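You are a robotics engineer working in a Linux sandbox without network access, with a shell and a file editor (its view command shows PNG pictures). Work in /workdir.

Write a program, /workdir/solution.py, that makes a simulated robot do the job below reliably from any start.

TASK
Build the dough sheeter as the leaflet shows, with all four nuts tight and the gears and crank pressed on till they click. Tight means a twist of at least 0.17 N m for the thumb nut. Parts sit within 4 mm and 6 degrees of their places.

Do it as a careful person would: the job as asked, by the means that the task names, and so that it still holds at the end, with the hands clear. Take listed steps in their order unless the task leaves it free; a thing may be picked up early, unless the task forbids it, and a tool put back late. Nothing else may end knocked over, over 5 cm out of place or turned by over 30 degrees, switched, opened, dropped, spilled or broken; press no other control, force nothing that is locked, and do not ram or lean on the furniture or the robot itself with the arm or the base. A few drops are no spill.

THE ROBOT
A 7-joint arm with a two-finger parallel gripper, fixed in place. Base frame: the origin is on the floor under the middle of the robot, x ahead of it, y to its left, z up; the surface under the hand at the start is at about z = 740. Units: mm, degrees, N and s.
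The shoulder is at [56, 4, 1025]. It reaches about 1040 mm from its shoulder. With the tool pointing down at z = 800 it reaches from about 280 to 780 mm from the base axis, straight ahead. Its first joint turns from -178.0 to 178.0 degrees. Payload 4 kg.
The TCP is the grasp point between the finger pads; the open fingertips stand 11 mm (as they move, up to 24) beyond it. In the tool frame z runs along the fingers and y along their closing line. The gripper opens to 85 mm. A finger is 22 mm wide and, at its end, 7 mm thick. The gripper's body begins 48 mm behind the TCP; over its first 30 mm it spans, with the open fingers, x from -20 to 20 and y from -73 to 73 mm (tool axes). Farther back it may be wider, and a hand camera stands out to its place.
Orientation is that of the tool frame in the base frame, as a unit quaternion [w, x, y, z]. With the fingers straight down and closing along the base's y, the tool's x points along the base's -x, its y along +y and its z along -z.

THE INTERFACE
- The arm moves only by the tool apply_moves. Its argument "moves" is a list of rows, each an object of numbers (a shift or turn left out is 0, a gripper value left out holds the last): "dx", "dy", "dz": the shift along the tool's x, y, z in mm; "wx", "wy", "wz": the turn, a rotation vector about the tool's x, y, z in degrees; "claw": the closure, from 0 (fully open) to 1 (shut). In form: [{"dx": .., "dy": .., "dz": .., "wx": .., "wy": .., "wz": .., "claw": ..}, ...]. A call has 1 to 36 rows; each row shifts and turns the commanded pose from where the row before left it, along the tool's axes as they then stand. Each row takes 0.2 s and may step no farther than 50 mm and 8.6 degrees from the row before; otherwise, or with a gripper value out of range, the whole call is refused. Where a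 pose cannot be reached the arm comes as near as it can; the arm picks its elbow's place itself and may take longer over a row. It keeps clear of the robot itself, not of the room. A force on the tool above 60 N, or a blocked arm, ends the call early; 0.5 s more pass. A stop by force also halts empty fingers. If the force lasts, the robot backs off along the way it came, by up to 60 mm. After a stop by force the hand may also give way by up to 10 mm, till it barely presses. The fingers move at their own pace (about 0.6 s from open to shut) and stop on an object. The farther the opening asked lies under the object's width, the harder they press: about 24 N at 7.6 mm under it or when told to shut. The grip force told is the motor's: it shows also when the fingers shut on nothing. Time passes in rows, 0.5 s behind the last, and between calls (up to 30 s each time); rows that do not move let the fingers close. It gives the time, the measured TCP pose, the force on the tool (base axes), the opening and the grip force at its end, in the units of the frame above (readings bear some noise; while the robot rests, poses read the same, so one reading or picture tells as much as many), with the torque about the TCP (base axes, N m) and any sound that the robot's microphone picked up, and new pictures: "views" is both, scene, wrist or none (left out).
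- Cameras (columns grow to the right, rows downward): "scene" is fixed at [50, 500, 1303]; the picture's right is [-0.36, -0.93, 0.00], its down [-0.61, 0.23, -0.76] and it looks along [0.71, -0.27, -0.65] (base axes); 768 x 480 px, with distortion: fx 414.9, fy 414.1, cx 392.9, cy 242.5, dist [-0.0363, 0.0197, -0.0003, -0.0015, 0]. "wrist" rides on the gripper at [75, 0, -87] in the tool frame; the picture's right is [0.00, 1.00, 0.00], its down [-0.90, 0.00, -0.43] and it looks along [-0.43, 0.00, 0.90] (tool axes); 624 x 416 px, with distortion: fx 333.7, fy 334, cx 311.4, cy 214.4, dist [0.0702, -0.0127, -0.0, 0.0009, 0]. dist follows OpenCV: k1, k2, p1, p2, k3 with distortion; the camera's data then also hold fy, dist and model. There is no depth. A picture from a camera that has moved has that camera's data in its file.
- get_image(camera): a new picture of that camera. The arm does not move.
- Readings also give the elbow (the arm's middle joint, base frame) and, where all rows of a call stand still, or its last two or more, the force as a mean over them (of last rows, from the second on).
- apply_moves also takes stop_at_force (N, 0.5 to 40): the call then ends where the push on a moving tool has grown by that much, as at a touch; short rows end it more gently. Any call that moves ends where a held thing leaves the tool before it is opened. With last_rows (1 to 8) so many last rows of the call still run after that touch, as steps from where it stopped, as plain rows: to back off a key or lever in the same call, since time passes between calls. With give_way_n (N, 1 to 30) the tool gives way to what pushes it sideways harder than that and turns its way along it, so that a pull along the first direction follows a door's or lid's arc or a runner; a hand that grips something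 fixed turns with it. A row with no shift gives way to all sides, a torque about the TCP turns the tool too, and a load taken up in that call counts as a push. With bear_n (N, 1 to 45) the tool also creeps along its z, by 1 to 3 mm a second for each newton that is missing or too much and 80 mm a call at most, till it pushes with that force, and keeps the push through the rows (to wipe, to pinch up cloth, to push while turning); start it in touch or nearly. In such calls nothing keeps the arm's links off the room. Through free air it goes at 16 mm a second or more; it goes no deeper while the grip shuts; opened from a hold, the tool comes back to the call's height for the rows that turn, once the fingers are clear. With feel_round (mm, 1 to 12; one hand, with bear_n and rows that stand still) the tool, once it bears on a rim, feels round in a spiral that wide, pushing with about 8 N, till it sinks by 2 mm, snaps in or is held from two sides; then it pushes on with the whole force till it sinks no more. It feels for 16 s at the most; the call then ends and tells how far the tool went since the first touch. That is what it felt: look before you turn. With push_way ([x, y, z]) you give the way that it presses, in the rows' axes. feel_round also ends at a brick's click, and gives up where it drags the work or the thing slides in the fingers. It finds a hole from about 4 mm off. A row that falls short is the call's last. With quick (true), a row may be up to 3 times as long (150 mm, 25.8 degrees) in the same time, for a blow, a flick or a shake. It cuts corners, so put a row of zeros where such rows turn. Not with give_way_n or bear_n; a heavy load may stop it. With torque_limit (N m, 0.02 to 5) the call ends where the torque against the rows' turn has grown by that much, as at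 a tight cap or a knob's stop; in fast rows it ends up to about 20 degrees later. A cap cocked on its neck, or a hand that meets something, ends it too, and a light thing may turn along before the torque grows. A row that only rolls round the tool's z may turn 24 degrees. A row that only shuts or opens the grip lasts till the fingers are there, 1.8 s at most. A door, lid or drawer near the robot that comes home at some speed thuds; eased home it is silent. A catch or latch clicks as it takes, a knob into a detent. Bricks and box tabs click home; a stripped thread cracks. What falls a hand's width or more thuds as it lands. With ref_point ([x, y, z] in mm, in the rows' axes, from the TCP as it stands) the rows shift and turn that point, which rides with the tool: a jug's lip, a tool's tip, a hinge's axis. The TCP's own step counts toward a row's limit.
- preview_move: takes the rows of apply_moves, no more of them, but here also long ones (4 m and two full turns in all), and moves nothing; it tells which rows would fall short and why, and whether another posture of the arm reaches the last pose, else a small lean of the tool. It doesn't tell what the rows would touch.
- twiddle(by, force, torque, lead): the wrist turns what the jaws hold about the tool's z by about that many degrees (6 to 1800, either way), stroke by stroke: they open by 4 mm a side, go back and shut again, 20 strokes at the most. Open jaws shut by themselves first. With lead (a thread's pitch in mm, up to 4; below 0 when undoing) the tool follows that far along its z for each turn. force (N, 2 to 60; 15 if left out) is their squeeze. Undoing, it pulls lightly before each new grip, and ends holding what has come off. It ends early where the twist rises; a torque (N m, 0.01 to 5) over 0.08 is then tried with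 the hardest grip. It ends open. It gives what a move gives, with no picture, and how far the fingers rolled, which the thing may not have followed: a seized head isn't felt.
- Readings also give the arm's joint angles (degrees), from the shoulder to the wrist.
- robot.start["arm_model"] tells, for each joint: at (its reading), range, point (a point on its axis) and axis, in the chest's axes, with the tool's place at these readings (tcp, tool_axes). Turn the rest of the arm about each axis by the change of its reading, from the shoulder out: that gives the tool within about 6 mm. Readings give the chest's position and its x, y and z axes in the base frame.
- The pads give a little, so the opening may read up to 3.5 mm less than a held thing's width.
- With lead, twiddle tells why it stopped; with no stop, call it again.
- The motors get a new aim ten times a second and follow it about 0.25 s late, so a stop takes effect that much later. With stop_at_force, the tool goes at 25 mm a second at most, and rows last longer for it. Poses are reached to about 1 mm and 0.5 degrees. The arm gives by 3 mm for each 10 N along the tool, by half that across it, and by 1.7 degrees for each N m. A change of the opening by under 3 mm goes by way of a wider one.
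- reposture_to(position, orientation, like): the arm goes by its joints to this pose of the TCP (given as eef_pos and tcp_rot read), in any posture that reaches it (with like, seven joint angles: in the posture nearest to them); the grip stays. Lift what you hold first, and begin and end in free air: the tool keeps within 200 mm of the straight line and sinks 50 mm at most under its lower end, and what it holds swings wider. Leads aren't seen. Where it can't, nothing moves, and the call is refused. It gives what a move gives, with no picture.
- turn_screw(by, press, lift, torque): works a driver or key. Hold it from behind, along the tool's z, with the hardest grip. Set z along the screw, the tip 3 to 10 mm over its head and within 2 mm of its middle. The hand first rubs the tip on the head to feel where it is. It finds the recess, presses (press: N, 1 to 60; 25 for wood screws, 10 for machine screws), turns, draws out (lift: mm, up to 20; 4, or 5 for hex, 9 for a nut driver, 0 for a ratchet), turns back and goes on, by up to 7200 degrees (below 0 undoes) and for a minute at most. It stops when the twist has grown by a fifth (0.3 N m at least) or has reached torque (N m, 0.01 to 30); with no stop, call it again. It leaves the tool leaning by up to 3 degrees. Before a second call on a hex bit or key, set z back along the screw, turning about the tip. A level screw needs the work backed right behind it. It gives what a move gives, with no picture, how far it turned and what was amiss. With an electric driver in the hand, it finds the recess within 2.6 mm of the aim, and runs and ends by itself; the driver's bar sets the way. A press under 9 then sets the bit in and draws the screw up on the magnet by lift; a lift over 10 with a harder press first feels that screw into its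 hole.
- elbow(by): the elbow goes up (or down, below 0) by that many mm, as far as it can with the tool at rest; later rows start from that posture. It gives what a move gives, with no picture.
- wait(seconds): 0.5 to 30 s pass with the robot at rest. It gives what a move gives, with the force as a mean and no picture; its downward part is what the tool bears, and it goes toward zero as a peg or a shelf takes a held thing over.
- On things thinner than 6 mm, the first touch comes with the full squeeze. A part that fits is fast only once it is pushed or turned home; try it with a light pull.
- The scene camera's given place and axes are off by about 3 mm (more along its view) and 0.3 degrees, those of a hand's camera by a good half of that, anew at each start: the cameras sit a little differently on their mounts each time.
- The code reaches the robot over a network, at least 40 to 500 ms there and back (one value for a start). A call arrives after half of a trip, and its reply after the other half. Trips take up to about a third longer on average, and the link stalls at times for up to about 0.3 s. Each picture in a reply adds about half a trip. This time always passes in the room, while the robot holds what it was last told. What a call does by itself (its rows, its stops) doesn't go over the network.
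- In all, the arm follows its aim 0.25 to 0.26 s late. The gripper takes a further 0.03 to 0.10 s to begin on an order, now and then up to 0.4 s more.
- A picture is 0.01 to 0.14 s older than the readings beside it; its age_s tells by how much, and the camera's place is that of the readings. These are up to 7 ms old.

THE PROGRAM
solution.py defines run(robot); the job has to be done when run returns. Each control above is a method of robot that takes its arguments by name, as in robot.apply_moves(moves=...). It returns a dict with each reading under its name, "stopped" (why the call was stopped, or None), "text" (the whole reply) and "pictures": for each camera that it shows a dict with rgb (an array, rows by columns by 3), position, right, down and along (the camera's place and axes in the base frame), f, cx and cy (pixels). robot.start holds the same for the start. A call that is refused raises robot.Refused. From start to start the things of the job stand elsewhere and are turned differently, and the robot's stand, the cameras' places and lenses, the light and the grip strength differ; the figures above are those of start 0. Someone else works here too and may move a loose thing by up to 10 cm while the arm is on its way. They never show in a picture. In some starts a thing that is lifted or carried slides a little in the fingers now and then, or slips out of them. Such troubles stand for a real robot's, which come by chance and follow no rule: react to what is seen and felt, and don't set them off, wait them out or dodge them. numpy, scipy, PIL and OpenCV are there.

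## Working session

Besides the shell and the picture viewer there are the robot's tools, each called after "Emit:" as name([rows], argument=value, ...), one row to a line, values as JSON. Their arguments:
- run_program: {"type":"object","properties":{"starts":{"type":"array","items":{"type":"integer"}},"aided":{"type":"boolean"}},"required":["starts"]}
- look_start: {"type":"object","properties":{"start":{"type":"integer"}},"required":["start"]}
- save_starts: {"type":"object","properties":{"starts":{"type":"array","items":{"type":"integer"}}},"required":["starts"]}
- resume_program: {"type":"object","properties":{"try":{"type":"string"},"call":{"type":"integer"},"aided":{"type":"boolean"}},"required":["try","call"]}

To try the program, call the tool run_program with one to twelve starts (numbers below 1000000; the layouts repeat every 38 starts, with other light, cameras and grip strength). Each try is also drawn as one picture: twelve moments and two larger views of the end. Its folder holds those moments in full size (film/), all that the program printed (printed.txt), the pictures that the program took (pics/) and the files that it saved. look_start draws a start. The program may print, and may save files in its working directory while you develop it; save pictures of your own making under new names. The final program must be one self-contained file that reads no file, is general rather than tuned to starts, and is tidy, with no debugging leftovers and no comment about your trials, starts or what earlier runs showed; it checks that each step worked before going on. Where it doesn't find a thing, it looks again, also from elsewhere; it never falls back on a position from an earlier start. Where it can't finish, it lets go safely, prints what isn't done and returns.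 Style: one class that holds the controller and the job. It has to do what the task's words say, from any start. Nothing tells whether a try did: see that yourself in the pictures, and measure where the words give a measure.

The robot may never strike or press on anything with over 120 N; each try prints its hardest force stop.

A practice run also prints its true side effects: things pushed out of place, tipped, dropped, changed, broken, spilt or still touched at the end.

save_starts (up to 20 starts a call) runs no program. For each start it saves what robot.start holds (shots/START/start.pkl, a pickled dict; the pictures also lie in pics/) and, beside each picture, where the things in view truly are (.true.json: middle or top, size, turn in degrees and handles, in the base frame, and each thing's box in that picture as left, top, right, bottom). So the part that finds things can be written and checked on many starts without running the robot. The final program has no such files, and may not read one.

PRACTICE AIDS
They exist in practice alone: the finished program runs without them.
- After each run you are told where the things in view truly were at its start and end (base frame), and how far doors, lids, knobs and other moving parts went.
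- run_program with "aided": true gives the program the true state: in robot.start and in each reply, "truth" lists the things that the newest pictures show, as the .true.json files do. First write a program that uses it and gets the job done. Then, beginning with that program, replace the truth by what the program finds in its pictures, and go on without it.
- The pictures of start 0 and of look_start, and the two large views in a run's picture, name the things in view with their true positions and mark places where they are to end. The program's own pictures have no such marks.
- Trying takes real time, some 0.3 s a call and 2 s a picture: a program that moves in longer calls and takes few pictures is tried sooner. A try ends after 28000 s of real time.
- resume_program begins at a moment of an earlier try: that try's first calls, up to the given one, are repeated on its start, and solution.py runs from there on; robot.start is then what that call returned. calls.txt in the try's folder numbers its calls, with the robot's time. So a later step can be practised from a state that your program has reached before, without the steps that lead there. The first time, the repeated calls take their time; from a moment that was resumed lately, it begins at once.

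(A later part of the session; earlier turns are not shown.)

```bash
cd /workdir && cat src/0_head.py src/a_geom.py src/b_parts.py
```

```text
"""Builds the dough sheeter of the leaflet, guided by the hand's camera and the force on the tool.

Lengths are in mm and angles in degrees; poses are 4 x 4 matrices. The sheeter's frame lies on the table under the
middle of the rollers, with x towards the gears and y away from the feed bridge.
"""
from functools import lru_cache
from itertools import product
from types import SimpleNamespace as Item

import cv2
import numpy as np
from numpy.linalg import inv
from scipy.spatial.transform import Rotation

TABLE = 740.0
X, Y, Z = np.eye(3)
BOTH = (1, -1)


def unit(v):
    v = np.asarray(v, float)
    return v / np.linalg.norm(v, axis=-1, keepdims=True)


def cross(a, b):
    return a[..., (1, 2, 0)] * b[..., (2, 0, 1)] - a[..., (2, 0, 1)] * b[..., (1, 2, 0)]


def pose(shift=(0, 0, 0), turn=(0, 0, 0)):
    """4 x 4 pose from a shift and a rotation vector in degrees."""
    T = np.eye(4)
    T[:3, :3] = cv2.Rodrigues(np.radians(np.asarray(turn, float)))[0]
    T[:3, 3] = shift
    return T


def at(x=0.0, y=0.0, z=0.0, yaw=0.0):
    return pose((x, y, z), (0, 0, yaw))


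def frame(origin, z, y):
    """Pose whose z axis is z and whose y axis lies nearest to y."""
    z = unit(z)
    x = unit(cross(np.asarray(y, float), z))
    T = np.eye(4)
    T[:3] = np.column_stack([x, cross(z, x), z, origin])
    return T


def put(T, points):
    return np.asarray(points, float) @ T[:3, :3].T + T[:3, 3]


def turn_of(T):
    return Rotation.from_matrix(T[:3, :3]).as_rotvec(degrees=True)


def yaw_of(T):
    return np.degrees(np.arctan2(T[1, 0], T[0, 0]))


def apart(A, B):
    """Distance and angle between two poses."""
    return np.linalg.norm(A[:3, 3] - B[:3, 3]), np.linalg.norm(turn_of(inv(A) @ B))


def between(A, B, s):
    """The pose at share s of the straight way from A to B."""
    return pose(s * (B[:3, 3] - A[:3, 3])) @ A @ pose(turn=s * turn_of(inv(A) @ B))


def prism(axis, lo, hi, corners, cut=False, radius=None):
    """Convex solid: corners run anticlockwise in the two axes that follow `axis`."""
    e = np.roll(np.eye(3), -axis, axis=0)
    ring = np.asarray(corners, float) @ e[1:]
    along = unit(np.roll(ring, -1, axis=0) - ring)
    sides = cross(along, e[0])
    return Item(axis=e[0], lo=lo, hi=hi, ring=ring, along=along, sides=sides, cut=cut, radius=radius,
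                normals=np.vstack([sides, e[0], -e[0]]), offsets=np.r_[(sides * ring).sum(1), hi, -lo])


def box(x, y, z, cut=False):
    """Box from three ranges; a single number is a width about zero."""
    (x0, x1), (y0, y1), (z0, z1) = [(-r / 2, r / 2) if np.isscalar(r) else sorted(r) for r in (x, y, z)]
    return prism(2, z0, z1, [(x0, y0), (x1, y0), (x1, y1), (x0, y1)], cut)


def rod(axis, lo, hi, middle, diameter, cut=False):
    n = 12 if diameter < 11 else 24
    a = (np.arange(n) - 0.5) * 2 * np.pi / n
    corners = np.c_[np.cos(a), np.sin(a)] * diameter / 2 / np.cos(np.pi / n) + middle
    return prism(axis, lo, hi, corners, cut, diameter / 2)


def depth(shape, points):
    """Signed distance, a little short of the true one, from points to a shape (below 0 inside)."""
    d = np.maximum.reduceat(points @ shape.normals.T - shape.offsets, shape.starts, axis=1)
    outer = d[:, ~shape.cut].min(1)
    return np.maximum(outer, -d[:, shape.cut].min(1)) if shape.cut.any() else outer


def shadowed(shape, points, eye):
    """Which points the shape hides from the eye."""
    gap = shape.offsets + shape.slack - points @ shape.normals.T
    rate = (eye - points) @ shape.normals.T
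    t = gap / np.where(np.abs(rate) < 1e-9, 1e-9, rate)
    enter = np.maximum.reduceat(np.where(rate < -1e-9, t, 0), shape.starts, axis=1).clip(0)
    leave = np.minimum.reduceat(np.where(rate >= -1e-9, t, 1), shape.starts, axis=1).clip(None, 1)
    hit = (enter < leave)[:, ~shape.cut]
    for j in np.flatnonzero(shape.cut):
        hit &= (enter[:, ~shape.cut] < enter[:, j:j + 1]) | (leave[:, ~shape.cut] > leave[:, j:j + 1])
    return hit.any(1)


def spread(a, b, step):
    n = max(1, round(np.linalg.norm(b - a) / step))
    return a + (np.arange(n)[:, None] + 0.5) / n * (b - a)


def build(solids, step=2.5):
    """Shape from solids and cuts, with points along its sharp edges and points on its skin."""
    counts = [len(s.offsets) for s in solids]
    cut = np.array([s.cut for s in solids])
    shape = Item(normals=np.vstack([s.normals for s in solids]), offsets=np.concatenate([s.offsets for s in solids]),
                 starts=np.cumsum([0] + counts[:-1]), cut=cut, slack=np.repeat(np.where(cut, 0.15, -0.15), counts),
                 rounds=np.array([(*(p + s.ring.mean(0)), *s.axis, s.radius) for s in solids if s.radius and not s.cut
                                  for p in spread(s.lo * s.axis, s.hi * s.axis, step)]).reshape(-1, 7),
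                 corners=[np.vstack([s.ring + s.lo * s.axis, s.ring + s.hi * s.axis]) for s in solids if not s.cut])
    lines = []
    for s in solids:
        for i, (a, b) in enumerate(zip(s.ring, np.roll(s.ring, -1, axis=0))):
            for h in (s.lo, s.hi):
                rim = spread(a, b, 1e3 if s.radius else step) + h * s.axis
                lines.append((rim, s.along[i], s.axis, s.sides[i]))
            foot, u, v = ((a + b) / 2, s.sides[i], s.along[i]) if s.radius else (a, s.along[i], -s.along[i - 1])
            if not s.radius or i % 3 == 0:
                lines.append((spread(foot + s.lo * s.axis, foot + s.hi * s.axis, step), s.axis, u, v))
    points = np.vstack([line[0] for line in lines])
    way, u, v = [np.vstack([np.tile(line[k], (len(line[0]), 1)) for line in lines]) for k in (1, 2, 3)]
    inside = sum(depth(shape, points + 0.1 * (i * u + j * v)) < 0 for i in (1, -1) for j in (1, -1))
    first = np.zeros(len(points), bool)
    first[np.unique(points.round(1), axis=0, return_index=True)[1]] = True
    sharp = (inside % 2 == 1) & first
    shape.points, shape.ways, shape.skin = points[sharp], way[sharp], points[(inside > 0) & (inside < 3) & first]
    shape.low, shape.high = shape.skin.min(0), shape.skin.max(0)
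    shape.middle = (shape.low + shape.high) / 2
    shape.radius = np.linalg.norm(shape.skin - shape.middle, axis=1).max()
    cloud = np.random.default_rng(0).uniform(shape.low, shape.high, (2000, 3))
    shape.bulk = cloud[depth(shape, cloud) < -0.5][:300]
    return shape


def clearance(movers, things, within):
    """Least gap between two lists of (shape, pose) pairs; gaps wider than `within` are not told apart."""
    gap = within
    for a, A in movers:
        skin = put(A, a.skin)
        low, high = skin.min(0) - within, skin.max(0) + within
        for b, B in things:
            middle, half = put(B, b.middle), np.abs(B[:3, :3]) @ (b.high - b.middle)
            if (middle + half < low).any() or (middle - half > high).any():
                continue
            for solid, points in ((a, put(inv(A) @ B, b.skin)), (b, put(inv(B), skin))):
                points = points[((points > solid.low - within) & (points < solid.high + within)).all(1)]
                if len(points):
                    gap = min(gap, depth(solid, points).min())
    return gap


def outline(shape, eye, stride=1):
    """Points and directions of the edges and round outlines that the shape shows to the eye."""
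    centre, axis, radius = shape.rounds[:, :3], shape.rounds[:, 3:6], shape.rounds[:, 6:]
    out = eye - centre
    out -= axis * (out * axis).sum(1, keepdims=True)
    c = radius / np.maximum(np.linalg.norm(out, axis=1, keepdims=True), radius)
    rims = [centre + c * (c * out + side * np.sqrt(1 - c * c) * cross(axis, out)) for side in BOTH]
    points, ways = np.vstack([shape.points, *rims])[::stride], np.vstack([shape.ways, axis, axis])[::stride]
    proud = np.vstack([shape.points, *(centre + 1.02 * (rim - centre) for rim in rims)])[::stride]
    seen = ~shadowed(shape, proud, eye)
    return points[seen], ways[seen]


def project(view, q):
    """Pixels of points given in the camera's frame."""
    z = np.maximum(q[..., 2], 1.0)
    x, y = (q[..., 0] / z).clip(-1.6, 1.6), (q[..., 1] / z).clip(-1.6, 1.6)
    k1, k2, p1, p2, k3 = view.dist
    r = x * x + y * y
    s = 1 + r * (k1 + r * (k2 + r * k3))
    return np.stack([view.K[0, 0] * (x * s + 2 * p1 * x * y + p2 * (r + 2 * x * x)) + view.K[0, 2],
                     view.K[1, 1] * (y * s + p1 * (r + 2 * y * y) + 2 * p2 * x * y) + view.K[1, 2]], -1)


def sample(image, uv):
    """Image values at pixel positions given as an array of rows by columns by two."""
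    return cv2.remap(image, uv.astype(np.float32), None, cv2.INTER_LINEAR)


def trace(view, uv, normal, reach):
    """Offset along the normal, and contrast, of the picture's best edge near each pixel."""
    s = np.arange(-reach - 1.5, reach + 1.6, 0.5)
    line = uv[:, None] + s[:, None] * normal[:, None]
    side = (normal[:, ::-1] * (1, -1))[:, None]
    profile = sum(sample(view.rgb, line + k * side) for k in (-1, 0, 1)) / 3
    slope = np.linalg.norm(profile[:, 3:] - profile[:, :-3], axis=2)
    s = s[1:-2] + 0.25
    peak = (slope[:, 1:-1] >= slope[:, 2:]) & (slope[:, 1:-1] > slope[:, :-2])
    merit = peak * np.sqrt(slope[:, 1:-1]) * np.exp(-0.7 * (s[1:-1] / reach) ** 2)
    k = merit.argmax(1) + 1
    a, b, c = [slope[np.arange(len(k)), k + j] for j in (-1, 0, 1)]
    return s[k] + (0.25 * (a - c) / np.minimum(a - 2 * b + c, -1e-6)).clip(-0.3, 0.3), b * (merit.max(1) > 0)


def slider(height, seats):
    """A block that runs in a cheek's slot, with half-round seats in its top (1) or bottom (-1)."""
    return ([box(25.8, 39.7, height)] + [box(19.4, (s * 14.4, s * 19.85), height, True) for s in BOTH]
            + [rod(0, -12.9, 12.9, (0, s * height / 2), 14, True) for s in seats])


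def bores(height):
    return [rod(2, -height / 2, height / 2, (0, s * 30), 7.7, True) for s in BOTH]


def roller(end):
    return [rod(0, -66, 66, (0, 0), 40), rod(0, -68, 68, (0, 0), 36), rod(0, -98, 98, (0, 0), 12), rod(0, 98, end, (0, 0), 8)]


def gear():
    tooth = np.array([(16.5, -2, 0), (24.9, -0.7, 0), (24.9, 0.7, 0), (16.5, 2, 0)])
    return ([rod(0, -7.5, 7.5, (0, 0), 35), rod(0, -7.5, 7.5, (0, 0), 9, True)]
            + [prism(0, -7.5, 7.5, put(at(yaw=a), tooth)[:, :2]) for a in range(15, 360, 30)])


def fingertip(width):
    """How far the fingertips stand beyond the TCP."""
    return np.interp(width, (25, 42, 60, 85), (24.5, 23, 20, 11.5))


def grip(point, closing, width, bites, cost=0, pitches=range(0, 360, 10)):
    """Poses of the tool, in a thing's frame, that close across it at a point which the fingertips pass by a bite."""
    start = frame(point, cross(X if abs(closing[0]) < 0.9 else Y, closing), closing)
    return [Item(pose=start @ pose(turn=pitch * Y) @ at(z=bite - fingertip(width), yaw=flip), width=width, cost=cost + 0.7 * rank)
            for pitch in pitches for flip in (0, 180) for rank, bite in enumerate(bites)]


def turns(axis, step, flip=None):
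    """The turns about an axis, with or without a half turn about another, that leave a thing looking the same."""
    return [pose(turn=a * axis) @ pose(turn=f) for a in range(0, 360, step) for f in ([UP] if flip is None else [UP, 180 * flip])]


def kind(solids, colour, rests, grips=(), same=(np.eye(4),), spin=180, step=2.5, marks=()):
    """A kind of thing: its shape, the ways it can rest (the first is upright) and the yaw after which it repeats.

    Marks are places along its x axis that tell it from its like: there the table shows (True) or does not.
    """
    return Item(shape=build(solids, step), colour=colour, grips=grips, same=same, spin=spin, marks=marks,
                rests=[pose((0, 0, height), turn) for height, turn in rests])


def slider_kind(height, seats, colour):
    grips = grip((0, 0, height / 2 - 5), X, 25.8, (9, 6, 3)) + grip((0, 0, 0), X, 25.8, (7, 3), 3) + grip((0, 0, 0), Y, 39.7, (7, 3), 3)
    rests = [(height / 2, UP), (12.9, FLAT), (19.85, ON_END)] + [(height / 2, OVER)] * (len(seats) == 1)
    return kind(slider(height, seats), colour, rests, grips, turns(Z, 180, X if len(seats) == 2 else None), step=2)


def roller_kind(end):
    return kind(roller(end), 'pale', [(26, UP), (20, UP)], grip((0, 0, 0), Y, 40, (10, 6)), turns(X, 10), 360, 4, [(107, False), (123, end < 123)])


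def gear_kind(colour):
    grips = [g for x in (0, 3, 6) for g in grip((x, 0, 0), Y, 48.6, (12, 9, 5), x / 4)]
    return kind(gear(), colour, [(24.3, UP), (7.5, FLAT)], grips, turns(X, 30, Z))


UP, ON_END, FLAT, OVER = (0, 0, 0), (90, 0, 0), (0, 90, 0), (180, 0, 0)
KINDS = {
    'base': kind([box(210, (-112, 54.6), (0, 16))] + [box((s * 57, s * 63), (-98.7, -33.1), (5, 16), True) for s in BOTH]
                 + [rod(2, 16, 162, (s * 82, t * 30), 5.8) for s in BOTH for t in BOTH], 'grey', [(0, UP)], spin=360, step=4),
    'leaflet': kind([prism(0, -210, 210, [(0, 0), (152, 0), (152, 257), (148.5, 257)])], 'pale', [(0, UP)], spin=360, step=8),
    'rack': kind([box(130, 120, (0, 12))], None, [(0, UP)], step=6),
    'cheek': kind([box(17.7, (s * 15.2, s * 42.85), 120) for s in BOTH] + [box(17.7, 30.4, (-60, -38))] + bores(120), 'red',
                  [(60, UP), (9, FLAT), (43, ON_END), (60, OVER)],
                  [g for s in BOTH for g in grip((0, s * 29, 50), Y, 27.7, (14, 7)) + grip((0, s * 29, 5), Y, 27.7, (9, 5), 4)],
                  turns(Z, 180), step=3),
    'bronze bearing': slider_kind(20, [1], 'gold'),
    'gap block': slider_kind(43, BOTH, 'blue'),
    'top bearing': slider_kind(34, [-1], 'pale'),
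    'white roller': roller_kind(114),
    'steel roller': roller_kind(130),
    'cap bar': kind([box(17.7, 85.7, 16)] + bores(16), 'red', [(8, UP), (9, FLAT)], grip((0, 0, 0), X, 17.7, (5.5, 2, -1)), turns(Z, 180, X)),
    'thumb nut': kind([rod(2, -3.5, 8.5, (0, 0), 24.4), rod(2, -8.5, -3.5, (0, 0), 14), rod(2, -8.5, 8.5, (0, 0), 7.4, True)], 'dark',
                      [(8.5, UP), (12.2, FLAT), (8.5, OVER)], grip((0, 0, 2), Y, 24.4, (7, 3, 0)), turns(Z, 15), 0),
    'white gear': gear_kind('pale'),
    'black gear': gear_kind('dark'),
    'crank': kind([rod(0, -7.5, 7.5, (0, 0), 20), rod(0, 7.5, 14.7, (0, 0), 17), box((8.5, 14.7), (0, 61.5), 13),
                   rod(0, 16, 56, (58, 0), 21), rod(0, -7.5, 7.5, (0, 0), 9, True)], 'pale', [(10.3, UP), (10.3, OVER)],
                  [g for roll in range(0, 180, 15) for g in grip((29, 58, 0), put(pose(turn=roll * X), Y), 21, (7, 3), 0,
                                                                 (-30, -15, 0, 15, 30, 150, 165, 180, 195, 210))], spin=360, step=2),
    'feed bridge': kind([box((s * 58.1, s * 61.9), 63.6, 90) for s in BOTH] + [box(116.2, 63.2, (25, 28.8))], 'pale',
                        [(45, UP), (31.8, ON_END), (45, OVER), (61.9, FLAT)],
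                        [g for s in BOTH for y in (0, -8, 8) for g in grip((s * 60, y, 39), X, 3.8, (7.5, 3), abs(y) / 8)]
                        + grip((0, 0, 27), Y, 63.2, (10,), 2), turns(Z, 180), step=4),
}
KINDS['crank'].shape.bulk = KINDS['crank'].shape.bulk[KINDS['crank'].shape.bulk[:, 0] < 15]


def step(name, seat, travel, host='base', way=-Z, spins=(np.eye(4),), lean=30, short=0):
    """A part's seat in the sheeter's frame, and how far and which way it goes there from where it first meets its host.

    The tool may lean by so many degrees there, and may have to let go so many mm short of the seat.
    """
    return Item(name=name, seat=at(*seat) @ at(z=0.6), travel=travel, host=host, way=way, spins=spins, lean=lean, short=short, part=None)


def leaflet_steps():
    sides = (-82, 82)
    return [*(step('cheek', (x, 0, 76), 146) for x in sides),
            *(step('bronze bearing', (x, 0, 48), 98, 'cheek', short=28) for x in sides),
            step('white roller', (0, 0, 58.3), 22, 'bronze bearing'),
            *(step('gap block', (x, 0, 79.5), 78, 'cheek') for x in sides),
            step('steel roller', (0, 0, 101.3), 22, 'gap block'),
            *(step('top bearing', (x, 0, 118), 35, 'cheek') for x in sides),
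            *(step('cap bar', (x, 0, 144), 26) for x in sides),
            *(step('thumb nut', (x, y, 160.5), 10, spins=turns(Z, 30), lean=1) for x in sides for y in (-30, 30)),
            step('white gear', (106, 0, 58.3), 15.5, 'white roller', -X, lean=50),
            step('black gear', (106, 0, 101.3), 31.5, 'steel roller', -X, [pose(turn=15 * s * X) for s in BOTH], 50),
            step('crank', (121.5, 0, 101.3), 16, 'steel roller', -X, turns(X, 15)),
            step('feed bridge', (0, -65.9, 50), 11)]


@lru_cache(None)
def fingers(width):
    """Shape of the fingers and their links in the tool's frame."""
    h, tip, knuckle = width / 2, fingertip(width), 62 + width * 0.16
    link = np.float32([(h + 1, tip - 37), (8, -60), (30, -95), (knuckle, -90), (knuckle, -62), (h + 30, tip - 48), (h + 14, tip - 36)])
    return build([solid for s in BOTH for solid in (
        box(22, (s * h, s * (h + 7)), (tip - 37, tip)), box(22, (s * (h + 7), s * (h + 13.5)), (tip - 38, tip - 5)),
        prism(0, -18, 18, cv2.convexHull(link * np.float32((s, 1)))[:, 0]))], 4)


WRIST = build([box(40, 40, (-78, -48)), box(40, 84, (-100, -68)), rod(2, -150, -97, (0, 0), 76), rod(2, -330, -150, (0, 0), 92),
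               box((-52, -30), 32, (-112, -80)), box((30, 97), 28, (-114, -81)), box((30, 82), 92, (-165, -135))], 6)
```

```bash
cd /workdir && cat src/c_see.py
```

```text
def colours(rgb, wood):
    """Masks of the colours that tell the parts apart, judged against the colour of the table's wood."""
    r, g, b = cv2.split(cv2.GaussianBlur(rgb, (0, 0), 0.8) * np.float32((185, 140, 100) / wood) + 4)
    neutral = (b > 0.72 * r) & (b < 1.2 * r)
    return dict(red=(r > 1.75 * g) & (b > 0.58 * g), blue=b > 1.2 * r, gold=(b < 0.56 * g) & (r < 1.9 * g),
                pale=neutral & (g > 135), grey=neutral & (g < 190), dark=(b > 0.66 * r) & (b < 1.2 * r) & (g < 120),
                wood=(r > 1.15 * g) & (r < 1.6 * g) & (g > 1.2 * b) & (g < 1.75 * b) & (g > 50))


def bearings(view, blur):
    """For each of eight directions, where the picture has an edge across it within `blur` pixels."""
    if blur not in view.edges:
        smooth = cv2.GaussianBlur(view.rgb, (0, 0), 0.8)
        gx, gy = cv2.Sobel(smooth, -1, 1, 0), cv2.Sobel(smooth, -1, 0, 1)
        c, s = (gx * gx - gy * gy).sum(2), (2 * gx * gy).sum(2)
        size = np.hypot(c, s) + 1e-6
        strength = ((np.sqrt(size) - 20) / 70).clip(0, 1) / size
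        maps = []
        for a in np.arange(8) * np.pi / 4:
            m = cv2.dilate(np.float32(((c * np.cos(a) + s * np.sin(a) - 0.6 * size) / 0.3).clip(0, size) * strength),
                           np.ones((2 * blur - 1,) * 2))
            maps.append(np.uint8(255 * cv2.GaussianBlur(m, (0, 0), 0.5 * blur)))
        view.edges[blur] = np.array(maps)
    return view.edges[blur]


def inside(view, uv, margin=5):
    return ((uv > margin) & (uv < np.array(view.rgb.shape[1::-1]) - 1 - margin)).all(-1)


def unhidden(view, points, others):
    """Which points lie in the picture with none of the other (shape, pose) pairs before them."""
    eye = view.pose[:3, 3]
    q = put(inv(view.pose), points)
    seen = inside(view, project(view, q)) & (q[:, 2] > 20)
    rays = points - eye
    for shape, T in others:
        middle = put(T, shape.middle) - eye
        t = (rays @ middle / (rays * rays).sum(1)).clip(0, 1)
        near = seen & (np.linalg.norm(rays * t[:, None] - middle, axis=1) < shape.radius)
        if near.any():
            seen[near] = ~shadowed(shape, put(inv(T), points[near]), put(inv(T), eye))
    return seen


def edges_of(view, pieces, others):
    """Points and directions, in the room, of what the picture shows of the edges of (shape, pose) pairs."""
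    points, ways = [], []
    for i, (shape, T) in enumerate(pieces):
        p, w = outline(shape, put(inv(T), view.pose[:3, 3]))
        p = put(T, p)
        seen = unhidden(view, p, view.hand + others + pieces[:i] + pieces[i + 1:])
        points.append(p[seen])
        ways.append(w[seen] @ T[:3, :3].T)
    return np.vstack(points), np.vstack(ways)


def measure(view, points, ways, reach):
    """Per edge point: pixels to the picture's edge, a weight, and how the pixel moves across the edge with the point."""
    C = inv(view.pose)
    uv = project(view, put(C, points))
    rates = np.stack([project(view, put(C, points + 0.1 * e)) - uv for e in np.eye(3)], -1) * 10
    along = (rates @ ways[:, :, None])[:, :, 0]
    length = np.linalg.norm(along, axis=1) + 1e-9
    normal = along[:, ::-1] * (1, -1) / length[:, None]
    offset, contrast = trace(view, uv, normal, reach)
    return offset, (contrast / 25).clip(0, 1) ** 2, (normal[:, :, None] * rates).sum(1), length / np.linalg.norm(rates[:, 0], axis=1)


def solve(J, offset, weight, reach, sigma, x):
    """Robust step for parameters that stand at x and are believed to lie within sigma of zero."""
    step, prior = np.zeros(len(x)), 1 / np.square(sigma)
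    for _ in range(5):
        w = weight / (1 + ((offset - J @ step) / (0.25 * reach)) ** 2)
        step = np.linalg.solve(J.T @ (J * w[:, None]) + np.diag(prior), J.T @ (w * offset) - prior * x)
    return step


def fit(views, pieces, others, pivot, sigma, reaches=(6, 4, 3, 2, 2), focus=np.inf):
    """Moves (shape, pose) pairs as one onto the pictures' edges, by up to about sigma along and about the pivot's axes.

    Edges count less beyond `focus` from the pivot. Gives the motion, the share of the edges that were found, and how much edge was in sight.
    """
    x, motion, R = np.zeros(6), np.eye(4), pivot[:3, :3]
    for i, reach in enumerate(reaches):
        if i % 3 == 0:
            since = inv(motion)
            sights = [(v, *edges_of(v, [(s, motion @ T) for s, T in pieces], others)) for v in views]
            sights = [s for s in sights if len(s[1])]
            if not sights:
                return motion, 0.0, 0
        M, rows = motion @ since, []
        for view, points, ways in sights:
            points = put(M, points)
            offset, found, rate, length = measure(view, points, ways @ M[:3, :3].T, reach)
            arm = points - put(motion, pivot[:3, 3])
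            length = length / (1 + (np.linalg.norm(arm, axis=1) / focus) ** 4)
            rows.append(np.c_[offset, found, length, rate @ R, np.radians(cross(arm, rate)) @ R])
        rows = np.vstack(rows)
        offset, found, length, J = rows[:, 0], rows[:, 1], rows[:, 2], rows[:, 3:]
        step = solve(J, offset, found * length, reach, sigma, x)
        x += step
        motion = pivot @ pose(x[:3], x[3:]) @ inv(pivot)
    return motion, found * np.exp(-((offset - J @ step) / 1.1) ** 2) @ length / (length.sum() + 6), length.sum()


def scan(views, shape, poses, shifts, blur):
    """The best of all given poses, each tried at all given shifts, by the directions of the pictures' edges."""
    score, count = np.zeros((2, len(poses), len(shifts)))
    for view in views:
        maps, C = bearings(view, blur), inv(view.pose)
        for i, T in enumerate(poses):
            points, ways = outline(shape, put(inv(T), view.pose[:3, 3]), 1 + len(shape.points) // 170)
            q = put(C @ T, points)
            uv = project(view, q + np.r_[np.zeros((1, 3)), C[:3, :3].T][:, None])
            along = project(view, q + ways @ (C @ T)[:3, :3].T) - uv[0]
            k = np.round(np.arctan2(-along[:, 0], along[:, 1]) * 8 / np.pi).astype(int) % 8
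            uv = np.float32(uv[0] + np.tensordot(shifts, uv[1:] - uv[0], 1))
            w = cv2.remap(view.open.view(np.uint8), uv, None, cv2.INTER_NEAREST) * np.linalg.norm(along, axis=1)
            uv[..., 1] += k * maps.shape[1]
            score[i] += (cv2.remap(maps.reshape(-1, maps.shape[2]), uv, None, cv2.INTER_NEAREST) * w).sum(1) / 255
            count[i] += w.sum(1)
    score /= count + 0.15 * count.max() + 1e-6
    i, j = np.unravel_index(score.argmax(), score.shape)
    return pose(shifts[j]) @ poses[i], score[i, j]


def share(views, colour, points, others):
    """Share of the sights of these points that show the colour."""
    hits = []
    for view in views:
        u, v = project(view, put(inv(view.pose), points[unhidden(view, points, view.hand + others)])).round().astype(int).T
        hits.append(view.colours[colour][v, u])
    hits = np.concatenate(hits)
    return (hits.sum() + 0.25) / (len(hits) + 0.5)


def likeness(views, kind, T, others):
    """How well the pictures' colours agree with a thing of this kind at this pose, from 0 to 1."""
    return min(1, share(views, kind.colour, put(T, kind.shape.bulk), others) / 0.5)


def marked(views, kind, T, others):
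    """How well the pictures agree with the marks that tell a thing from its like."""
    return np.prod([1 - 0.4 * abs(share(views, 'wood', put(T, [(x + d, 0, 0) for d in (-3, 0, 3)]), others) - bare) for x, bare in kind.marks])


def grid(half, step):
    r = np.arange(-round(half / step), round(half / step) + 1) * step
    return np.array([(a, b, 0) for a in r for b in r], float)


REJECTED = [] #DEV
LYING = (8, 8, 0.01, 0.01, 0.01, 10)
FLOOR = np.stack(np.meshgrid(np.arange(-200, 1150, 4.0), np.arange(-900, 1000, 4.0), [TABLE], indexing='ij'), -1)[:, :, 0]


def from_above(views, colour, height):
    """Map over FLOOR of the share of the pictures that show this colour at this height over the table."""
    hits, seen = np.zeros((2, *FLOOR.shape[:2]), np.float32)
    for view in views:
        q = put(inv(view.pose), FLOOR[::4, ::4] + height * Z)
        uv = np.float32(np.where(q[..., 2:] > 20, project(view, q), -999))
        uv = cv2.warpAffine(uv, np.float32([[4, 0, 0], [0, 4, 0]]), FLOOR.shape[1::-1], borderMode=cv2.BORDER_REPLICATE)
        hits += sample(np.float32(view.colours[colour] & view.open), uv)
        seen += sample(np.float32(view.open), uv)
    return hits / (seen + 0.2)


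def peaks(cover, bulk, yaws, most):
    """Poses on the table at which the footprint of these points best matches a patch of a map over FLOOR."""
    left, top, width, height = cv2.boundingRect(np.uint8(cover > 0.2))
    if not width:
        return []
    window = np.s_[max(top - 8, 0):top + height + 8, max(left - 8, 0):left + width + 8]
    bins = np.arange(-0.5, 0.6 + 2 * (half := int(np.abs(bulk[:, :2]).max() * 1.3 / 4) + 8)) * 4 - 4 * half
    scores = []
    for yaw in yaws:
        foot = np.float32(np.histogram2d(*put(at(yaw=yaw), bulk)[:, :2].T, bins)[0] / len(bulk))
        scores.append(cv2.filter2D(cover[window], -1, cv2.GaussianBlur(foot, (0, 0), 0.7) - 0.7 * cv2.GaussianBlur(foot, (0, 0), 4)))
    best = np.max(scores, axis=0)
    i, j = np.nonzero((best > 0.1) & (best >= cv2.dilate(best, np.ones((9, 9)))))
    return [at(*FLOOR[window][i[k], j[k]], yaws[np.argmax([s[i[k], j[k]] for s in scores])]) for k in np.argsort(-best[i, j])[:most]]


def table_top(views):
    """Map over FLOOR of the wooden table."""
    wood = cv2.morphologyEx(np.uint8(from_above(views, 'wood', 0) > 0.5), cv2.MORPH_OPEN, np.ones((3, 3)))
    rims = cv2.findContours(wood, cv2.RETR_EXTERNAL, cv2.CHAIN_APPROX_SIMPLE)[0]
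    return cv2.fillConvexPoly(np.zeros_like(wood), cv2.convexHull(max(rims, key=cv2.contourArea)), 1)


def leaflet_pose(views, table):
    """The leaflet's foot is a pale strip of known length with the table before it and at both its ends."""
    pale, wood = from_above(views, 'pale', 3) * table, from_above(views, 'wood', 0)
    offsets, best = np.pad(np.mgrid[-240:241:4, -240:241:4].transpose(1, 2, 0), ((0, 0), (0, 0), (0, 1))), (0, None)
    for yaw in range(-180, 1, 3):
        x, y, _ = np.moveaxis(put(at(yaw=-yaw), offsets), -1, 0)
        strips = ((pale, (abs(x) < 206) & (y > 0) & (y < 14)), (wood, (abs(x) < 206) & (y < 0) & (y > -14)),
                  (wood, (abs(abs(x) - 224) < 10) & (abs(y - 5) < 10)))
        score = np.prod([cv2.filter2D(m, -1, np.float32(strip / strip.sum())) for m, strip in strips], axis=0)
        if score.max() > best[0]:
            best = score.max(), at(*FLOOR.reshape(-1, 3)[score.argmax()], yaw)
    return best[1] if best[0] > 0.15 else None


def guesses(views, kind, rest, spot, yaws, others):
    """Poses, each with its merit, that a thing could have if it rests in this way near the spot, turned by one of the yaws."""
    shape = kind.shape
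    middle = pose(put(rest, shape.bulk).mean(0) * (1, 1, 0))
    sight = [unhidden(v, put(spot @ rest, shape.bulk[:40]), v.hand + others).mean() / apart(v.pose, spot)[0] for v in views]
    views = [views[i] for i in np.argsort(sight)[::-1][:3] if sight[i] > 0]
    step = float(np.clip(shape.radius / 14, 2.5, 5))
    for group in yaws if views else ():
        blur = int(np.clip(round(step * 220 / apart(views[0].pose, spot)[0]) + 1, 2, 6))
        T, score = scan(views, shape, [spot @ middle @ at(yaw=yaw) @ inv(middle) @ rest for yaw in group], grid(4 * step, step), blur)
        if score > 0.25:
            motion, found, _ = fit(views, [(shape, T)], others, pose(T[:3, 3]), LYING)
            yield found * likeness(views, kind, motion @ T, others) * marked(views, kind, motion @ T, others), motion @ T


def vacant(table, things):
    """The map of the table less the ground that (shape, pose) pairs stand on."""
    table = table.copy()
    for shape, T in things:
        cv2.fillConvexPoly(table, cv2.convexHull(np.int32(((put(T, shape.skin) - FLOOR[0, 0])[:, 1::-1] / 4).round())), 0)
    return table


def discover(views, table, names, known, tumbled=False):
    """Poses of things of the named kinds on the table, apart from the known (shape, pose) pairs; the surest first."""
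    found, free = [], vacant(table, known)
    for name in sorted(set(names)):
        kind = KINDS[name]
        for rest in kind.rests if tumbled else kind.rests[:1]:
            bulk, spin = put(rest, kind.shape.bulk), kind.spin if abs(rest[2, 2]) > 0.9 else 360
            if kind.shape.radius > 37:
                yaws = [np.arange(-16, 17, 4) + turn for turn in range(0, spin, 180)]
            else:
                yaws = [np.arange(0, max(spin, 1), 9)]
            cover = from_above(views, kind.colour, np.percentile(bulk[:, 2], 75)) * free
            for spot in peaks(cover, bulk, np.arange(0, max(spin, 1), 12), 2 * names.count(name) + 6):
                found += [(merit, name, T) for merit, T in guesses(views, kind, rest, spot, yaws, known)]
    names, taken = list(names), []
    for merit, name, T in sorted(found, key=lambda f: -f[0]):
        shape = KINDS[name].shape
        clash = any((depth(other, put(inv(U) @ T, shape.bulk)) < 0).mean() > 0.08
                    for other, U in known + [(KINDS[n].shape, U) for n, U, _ in taken])
        if merit > 0.3 and name in names and not clash:
            names.remove(name)
            taken.append((name, T, merit))
        else: REJECTED.append((name, T, merit, clash)) #DEV
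    return taken


def like_wood(pixels, wood):
    r, g, b = ((pixels + 1) / wood).T
    return (abs(r / g - 1) < 0.07) & (abs(b / g - 1) < 0.1) & (g > 0.4)


def wood_colour(rgb):
    """Colour of the table, which is the strongest brown in a picture of it."""
    pixels = np.float32(rgb[::4, ::4]).reshape(-1, 3) + 1
    r, g, b = pixels.T
    brown = pixels[(r > 1.1 * g) & (r < 1.7 * g) & (g > 1.1 * b) & (g < 1.8 * b) & (g > 40)]
    wood = np.median(brown[np.argsort(brown[:, 2] / brown[:, 0])[:len(brown) // 2]], axis=0)
    for _ in range(2):
        wood = np.median(pixels[like_wood(pixels, wood)], axis=0)
    return wood


def make_view(picture, tool, width, wood):
    """A picture of the hand's camera with what is needed to measure in it; wood is the table's colour."""
    rgb, given = np.float32(picture['rgb']), np.eye(4)
    given[:3] = np.column_stack([picture[key] for key in ('right', 'down', 'along', 'position')])
    given[:3, :3] = Rotation.from_matrix(given[:3, :3]).as_matrix()
    view = Item(rgb=rgb, given=given, pose=given, dist=picture['dist'], edges={}, tool=tool, hand=[(fingers(round(width)), tool)],
                K=np.array([[picture['f'], 0, picture['cx']], [0, picture['fy'], picture['cy']], [0, 0, 1]]))
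    covered = np.zeros(rgb.shape[:2], np.uint8)
    for corners in view.hand[0][0].corners:
        cv2.fillConvexPoly(covered, cv2.convexHull(np.int32(project(view, put(inv(given) @ tool, corners)))), 1)
    view.open = cv2.dilate(covered, np.ones((9, 9))) == 0
    pixels = rgb[::4, ::4][view.open[::4, ::4]]
    wooden = pixels[like_wood(pixels, wood)]
    view.colours = colours(rgb, wood * (np.median(wooden[:, 1]) / wood[1] if len(wooden) > 500 else 1))
    return view


def calibrate(views, things):
    """The camera's true pose in its given frame, from pictures of several (shape, pose) pairs that lie on the table."""
    x, sigma = np.zeros(6 + 3 * len(things)), np.r_[2.5, 2.5, 2.5, 0.25, 0.25, 0.25, np.full(3 * len(things), 8)]
    for reach in (5, 3, 2, 2):
        moved = [(shape, pose((*d[:2], 0)) @ T @ at(yaw=d[2])) for (shape, T), d in zip(things, x[6:].reshape(-1, 3))]
        rows = []
        for view in views:
            view.pose = view.given @ pose(x[:3], x[3:6])
            for i, (shape, T) in enumerate(moved):
                if not inside(view, project(view, put(inv(view.pose) @ T, shape.bulk))).any():
                    continue
                points, ways = edges_of(view, [(shape, T)], moved[:i] + moved[i + 1:])
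                if len(points):
                    offset, found, rate, length = measure(view, points, ways, reach)
                    J, R = np.zeros((len(points), len(x))), view.pose[:3, :3]
                    J[:, :6] = -np.c_[rate @ R, np.radians(cross(points - view.pose[:3, 3], rate)) @ R]
                    J[:, 6 + 3 * i:9 + 3 * i] = np.c_[rate[:, :2], np.radians(cross(points - T[:3, 3], rate)[:, 2])]
                    rows.append(np.c_[offset, found * length, J])
        rows = np.vstack(rows)
        x += solve(rows[:, 2:], rows[:, 0], rows[:, 1], reach, sigma, x)
    return pose(x[:3], x[3:6])
```

```bash
cd /workdir && cat src/d_arm.py src/e_look.py
```

```text
DOWN = pose(turn=180 * X)
UPPER_ARM, FOREARM, HAND = 420.7, 314.3, 309.5


class Sheeter:
    """Controller of the arm, and the job that it does."""

    def __init__(self, robot):
        self.robot, self.reply = robot, robot.start
        self.aim = self.tool()
        axes = np.array(robot.start['arm_model']['point'])
        self.shoulder = np.array(robot.start['chest position']) + (*axes[0, :2], axes[1, 2])
        picture = robot.start['pictures']['wrist']
        self.wood = wood_colour(picture['rgb'])
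        self.camera = inv(self.aim) @ make_view(picture, self.aim, 85, self.wood).given
        self.correction = np.eye(4)
        self.table = self.base = self.held = self.grasp = None
        self.things, self.steps = [], leaflet_steps()

    # Readings

    def tool(self):
        T = pose(self.reply['eef_pos'])
        T[:3, :3] = Rotation.from_quat(np.roll(self.reply['tcp_rot'], -1)).as_matrix()
        return T

    def width(self):
        return self.reply['gripper_width']

    def view(self):
        """A new picture of the hand's camera."""
        picture = self.robot.get_image(camera='wrist')['pictures']['wrist']
        view = make_view(picture, self.tool(), self.width(), self.wood)
        view.pose = view.given @ self.correction
        return view

    # The arm's reach

    def polar(self, T):
        """A pose as the wrist's azimuth, radius and height, the tool's lean, and its twist from camera outermost."""
        x, y, z = T[:3, 3] - HAND * T[:3, 2] - self.shoulder
        azimuth = np.degrees(np.arctan2(y, x))
        local = at(yaw=-azimuth) @ T @ DOWN
        axis = cross(Z, local[:3, 2])
        lean = axis * np.degrees(np.arccos(min(local[2, 2], 1))) / max(np.linalg.norm(axis), 1e-9)
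        return np.array([azimuth, np.hypot(x, y), z, *lean[:2], yaw_of(pose(turn=-lean) @ local)])

    def unpolar(self, values):
        azimuth, radius, z, lean_x, lean_y, twist = values
        return at(*self.shoulder, azimuth) @ pose((radius, 0, z), (lean_x, lean_y, 0)) @ at(yaw=twist) @ DOWN @ at(z=HAND)

    def posture(self, T):
        """Joint angles for a pose with the elbow on top."""
        azimuth, radius, z = self.polar(T)[:3]
        span = np.hypot(radius, z)
        bend = np.arccos(np.clip((span ** 2 - UPPER_ARM ** 2 - FOREARM ** 2) / (2 * UPPER_ARM * FOREARM), -1, 1))
        rise = np.arctan2(radius, z) - np.arctan2(FOREARM * np.sin(bend), UPPER_ARM + FOREARM * np.cos(bend))
        R = inv(at(yaw=azimuth) @ pose(turn=np.degrees(rise + bend) * Y)) @ T @ at(yaw=180)
        return np.degrees([np.radians(azimuth), rise, 0, bend, -np.arctan2(R[1, 2], R[0, 2]), np.arccos(R[2, 2].clip(-1, 1)),
                           -np.arctan2(R[2, 1], -R[2, 0])])

    def strain(self, T):
        """How hard a pose is for the arm; infinite where it is out of reach."""
        q = self.posture(T)
        near = np.linalg.norm(T[:2, 3] - self.shoulder[:2]) < 195
        if near or not 19 < q[3] < 141 or not 7 < q[5] < 113 or abs(q[4]) > 110:
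            return np.inf
        return max(0, 35 - q[3]) / 10 + max(0, q[3] - 132) / 4 + max(0, 22 - q[5]) / 4 + abs(q[6]) / 200 + max(0, abs(q[6]) - 150) / 4

    def reachable(self, T):
        """The pose, drawn in or pushed out as far as the arm needs."""
        values = self.polar(T)
        values[1] = np.clip(values[1], max(200, np.sqrt(max(275 ** 2 - values[2] ** 2, 0))), np.sqrt(max(720 ** 2 - values[2] ** 2, 1)))
        return self.unpolar(values)

    # Room to move

    def pieces(self, *without):
        return [(KINDS[t.name].shape, t.pose) for t in self.things
                if t.pose is not None and t is not self.held and all(t is not w for w in without)]

    def load(self):
        return [(KINDS[self.held.name].shape, self.grasp.grip)] if self.held else []

    def clear(self, poses, width, margin, things, load=(), floor=1.5):
        """Whether the hand, with a load given in the tool's frame, stays off the table and the things at all these poses."""
        hand = [(fingers(round(width)), np.eye(4)), (WRIST, np.eye(4)), *load]
        for T in poses:
            movers = [(shape, T @ U) for shape, U in hand]
            if min((shape.skin @ U[2, :3]).min() + U[2, 3] for shape, U in movers) < TABLE + floor or clearance(movers, things, margin) < margin:
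                return False
        return True

    # Moving

    def send(self, poses, width=None, **options):
        """Moves through poses a row apart; tells why it was stopped, if it was."""
        rows = []
        for T in poses:
            shift = inv(self.aim) @ T
            rows.append(dict(zip(('dx', 'dy', 'dz', 'wx', 'wy', 'wz'), map(float, (*shift[:3, 3], *turn_of(shift))))))
            self.aim = T
        if width is not None:
            rows[0]['claw'] = float(np.interp(width, (0, 17.2, 25.5, 34.2, 42, 60, 85), (1, 0.8, 0.7, 0.6, 0.5, 0.3, 0)))
        for start in range(0, len(rows), 36):
            self.reply = self.robot.apply_moves(moves=rows[start:start + 36], **options)
            if self.reply['stopped']:
                break
        distance, angle = apart(self.aim, self.tool())
        LOG.move(self, len(rows), width, options) #DEV
        if self.reply['stopped'] or distance > 2.5 or angle > 0.8:
            self.aim = self.tool()
        if self.held and self.width() < self.grasp.width - min(6, 0.6 * self.grasp.width):
            self.lose()
        return self.reply['stopped']

    @staticmethod
    def spaced(path, pace):
        """Poses a row apart along a path, which maps 0..1 to poses, with a soft start and end."""
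        shares = np.linspace(0, 1, 17)
        poses = [path(s) for s in shares]
        length = np.r_[0, np.cumsum([max(d / pace, a / min(8, pace), 1e-6) for d, a in map(apart, poses, poses[1:])])]
        for count in range(1, 999):
            edge = np.minimum(np.arange(count), np.arange(count)[::-1])
            speed = np.minimum(1, (5 + 13 * edge) / pace)
            if speed.sum() >= length[-1]:
                return [path(s) for s in np.interp(np.cumsum(speed) / speed.sum() * length[-1], length, shares)]

    def glide(self, goal, pace=40, **options):
        start = self.aim
        return self.send(self.spaced(lambda s: between(start, goal, s), pace), **options)

    def settle(self, goal, within=0.6):
        """Takes out what the arm's play and give leave of the way to a pose."""
        for _ in range(3):
            distance, angle = apart(goal, self.tool())
            if distance < within and angle < 0.6:
                return
            self.aim = between(self.aim, self.tool(), 0.7)
            self.glide(goal, 10)

    def set_width(self, width):
        self.send([self.aim], width)

    def route(self, goal, width):
        """Paths that lead up, round the arm's axis and down to the goal, as low as the things on the table allow."""
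        here, things, load = self.aim, self.pieces(), self.load()
        for rise, dip in product((0, 30, 60, 100, 140, 190, 250, 320), (0, 120)):
            height = max(here[2, 3], goal[2, 3]) + rise
            up, over = (self.reachable(at(z=height - T[2, 3]) @ T) for T in (here, goal))
            a, b = self.polar(up), self.polar(over)
            a[5] += 360 * round((self.reply['joint angles'][6] - a[5]) / 360)
            b[5] += 360 * round((self.posture(over)[6] - b[5]) / 360)
            if abs(b[5]) > 172 and a[5] * b[5] < 0:
                b[5] -= 360 * np.sign(b[5])
            paths = [lambda s: between(here, up, s),
                     lambda s: self.reachable(self.unpolar(a + s * (b - a) - (0, dip * np.sin(np.pi * s), 0, 0, 0, 0))),
                     lambda s: between(over, goal, s)]
            legs = [self.spaced(path, 42) if apart(path(0), path(1)) > (0.01, 0) or path is paths[1] else [] for path in paths]
            if (self.clear(legs[1], width, 14, things, load, 110 if apart(up, over)[0] > 80 else 15)
                    and self.clear(legs[0][1:] + legs[2], width, 2, things, load)):
                return legs[0] + legs[1] + legs[2]
        return None

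    def travel(self, goal, width=None):
        """Goes to a pose in free air and comes to rest there."""
        for attempt in range(3):
            poses = self.route(goal, max(self.width(), width or 0))
            if poses is None:
                raise RuntimeError('no free way')
            if self.send(poses + [goal], width) and attempt:
                break
            distance, angle = apart(goal, self.tool())
            if distance < 8 and angle < 2:
                return
            self.unwind()
        raise RuntimeError('the arm does not get there')

    def unwind(self):
        """Brings the elbow back on top, high over the table."""
        self.glide(self.reachable(at(z=max(0, 1080 - self.aim[2, 3])) @ self.aim))
        values = self.polar(self.aim)
        values[1:] = 450, 380, 0, 0, np.clip(values[5], -90, 90)
        self.reposture(self.unpolar(values))

    def reposture(self, goal):
        turn = np.roll(Rotation.from_matrix(goal[:3, :3]).as_quat(), 1)
        self.reply = self.robot.reposture_to(position=goal[:3, 3].tolist(), orientation=turn.tolist(), like=self.posture(goal).tolist())
        self.aim = self.tool()
        LOG('reposture', self.reply['joint angles']) #DEV

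    # Finding things

    def viewpoint(self, point, distance, twist, lean=0):
        """Pose of the tool from which the camera sees a point in the middle of its picture."""
        offset = point[:2] - self.shoulder[:2]
        T = at(yaw=np.degrees(np.arctan2(offset[1], offset[0]))) @ pose(turn=-lean * Y) @ at(yaw=twist) @ DOWN
        return self.reachable(pose(point - put(T @ self.camera, distance * Z)) @ T)

    def views_of(self, point, distance, twists):
        """Pictures of a point from those of several sides that the hand can get to."""
        views, radius = [], np.linalg.norm(point[:2] - self.shoulder[:2])
        for twist in sorted(twists, reverse=self.polar(self.aim)[5] > 0):
            for extra in (0, 60, 120):
                T = self.viewpoint(point, distance + extra, twist, np.clip((radius - 540) / 9, 0, 40))
                if self.strain(T) < np.inf and self.clear([T], 85, 15, self.pieces(), floor=60):
                    self.travel(T, 85)
                    views.append(self.view())
                    break
        return views

    def sweep(self, radius, height, lean, azimuths):
        """Pictures from an arc round the arm, high over everything."""
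        views = []
        for azimuth in azimuths:
            eye = at(*self.shoulder[:2], height, azimuth) @ pose((radius, 0, 0), -lean * Y) @ DOWN
            T = self.reachable(eye @ inv(self.camera))
            if self.table is None and not views:
                self.reposture(T)
            self.travel(T, 85)
            views.append(self.view())
        return views

    def missing(self):
        """Names of the parts that are neither on the table, as far as known, nor in the hand or the sheeter."""
        names = [s.name for s in self.steps]
        for thing in self.things:
            if thing.name in names:
                names.remove(thing.name)
        return names

    def add(self, views, names, table, tumbled=False):
        found = discover(views, table, names, self.pieces(), tumbled)
        self.things += [Item(name=name, pose=T, seated=False) for name, T, _ in found]
        LOG('found', *(f'{n}:{T[:3, 3].round()}:{m:.2f}' for n, T, m in found)) #DEV
        return found

    def add_missing(self, views, table, tumbled=False):
        """Looks for the missing parts in the pictures; the large ones first, as they hide the small ones."""
        for low, high in ((70, 999), (0, 50), (50, 70)):
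            names = [n for n in self.missing() if (low <= KINDS[n].shape.radius < high) and n != 'crank' or n == 'crank' and low == 50]
            self.add(views, names, table, tumbled)

    def survey(self):
        """Finds the table, the leaflet, the base and all parts, and the camera's true place on the hand."""
        views = self.sweep(550, 1170, 0, range(-64, 100, 14))
        self.table = table_top(views)
        leaflet = leaflet_pose(views, self.table)
        if leaflet is not None:
            leaflet = fit(views, [(KINDS['leaflet'].shape, leaflet)], [], leaflet, LYING, (8, 6, 4, 3))[0] @ leaflet
            self.things.append(Item(name='leaflet', pose=leaflet, seated=False))
            x, y, _ = np.moveaxis(put(inv(leaflet), FLOOR), -1, 0)
            self.table[(abs(x) < 220) & (y > -4)] = 0
        if not self.add(views, ['base'], self.table):
            views += self.sweep(480, 1130, 15, range(85, -60, -14))
            if not self.add(views, ['base'], self.table):
                raise RuntimeError('the base is not in sight')
        self.base = self.things[-1]
        self.base.seated = True
        views += self.views_of(put(self.base.pose, (0, -15, 70)), 330, (-120, 0, 120))
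        self.correction = calibrate(views, [(KINDS['base'].shape, self.base.pose)])
        self.find_base(views)
        self.add(views, [n for n in self.missing() if 'roller' in n], self.table)
        rollers = [t.pose[:3, 3] for t in self.things if 'roller' in t.name]
        if rollers:
            views += self.views_of(np.mean(rollers, axis=0), 300, (0,))
            self.things = [t for t in self.things if 'roller' not in t.name]
        self.add_missing(views, self.table)
        if self.missing():
            views += self.sweep(560, 1100, 22, range(85, -60, -18))
            self.add_missing(views, self.table)
        rollers = [t.pose for t in self.things if 'roller' in t.name]
        if len(rollers) == 2:
            self.things.append(Item(name='rack', pose=at(*(rollers[0] + rollers[1])[:2, 3] / 2, TABLE, yaw_of(rollers[0])), seated=False))
        self.correction = calibrate(views, [(KINDS[t.name].shape, t.pose) for t in self.things if t.name not in ('leaflet', 'rack')])
        self.find_base(views)
        LOG('correction', self.correction[:3, 3], turn_of(self.correction), 'missing', self.missing()) #DEV

    def surroundings(self, *without):
        """All that can hide the given things, the part in the hand included."""
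        return self.pieces(*without) + [(shape, self.tool() @ T) for shape, T in self.load()]

    def find_base(self, views):
        """Follows the base, and what is built on it, to where the pictures show it."""
        built = [t for t in self.things if t.seated]
        for reaches in ((5, 3, 2, 2, 2), (14, 10, 7, 5, 3, 2, 2)):
            motion, found, seen = fit(views, [(KINDS[t.name].shape, t.pose) for t in built], self.surroundings(*built),
                                      self.base.pose, LYING, reaches)
            LOG('base', (motion @ self.base.pose - self.base.pose)[:2, 3], f'{yaw_of(motion):.2f} found {found:.2f} of {seen:.0f}') #DEV
            if found > 0.4:
                for thing in built:
                    thing.pose = motion @ thing.pose
                return True
        return False

    def find_again(self, part, views):
        """Whether the pictures show a loose part where it is believed to be; its pose is refined if so."""
        kind, others = KINDS[part.name], self.surroundings(part)
        motion, found, seen = fit(views, [(kind.shape, part.pose)], others, pose(part.pose[:3, 3]), LYING)
        merit = found * likeness(views, kind, motion @ part.pose, others)
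        LOG('again', part.name, (motion @ part.pose - part.pose)[:2, 3], f'{yaw_of(motion):.2f} found {found:.2f} {merit:.2f} of {seen:.0f}') #DEV
        if merit > 0.4:
            part.pose = motion @ part.pose
        return merit > 0.4

    def forget(self, part):
        self.things = [t for t in self.things if t is not part]
        self.last_seen = part.pose[:3, 3]

    def lose(self):
        """Takes note that the part has left the hand."""
        self.held.pose = self.tool() @ self.grasp.grip
        self.forget(self.held)
        name, self.held = self.held.name, None
        raise RuntimeError(f'the {name} slipped out')

    def search(self):
        """Looks for the missing parts round the place where one was last seen, then all over the table."""
        point = np.r_[self.last_seen[:2], TABLE]
        views = self.views_of(point, 340, (-70, 70))
        self.add_missing(views, self.table * (np.linalg.norm(FLOOR - point, axis=2) < 200), True)
        if self.missing():
            views += self.sweep(550, 1170, 0, range(-64, 100, 14))
            self.add_missing(views, self.table, True)
```

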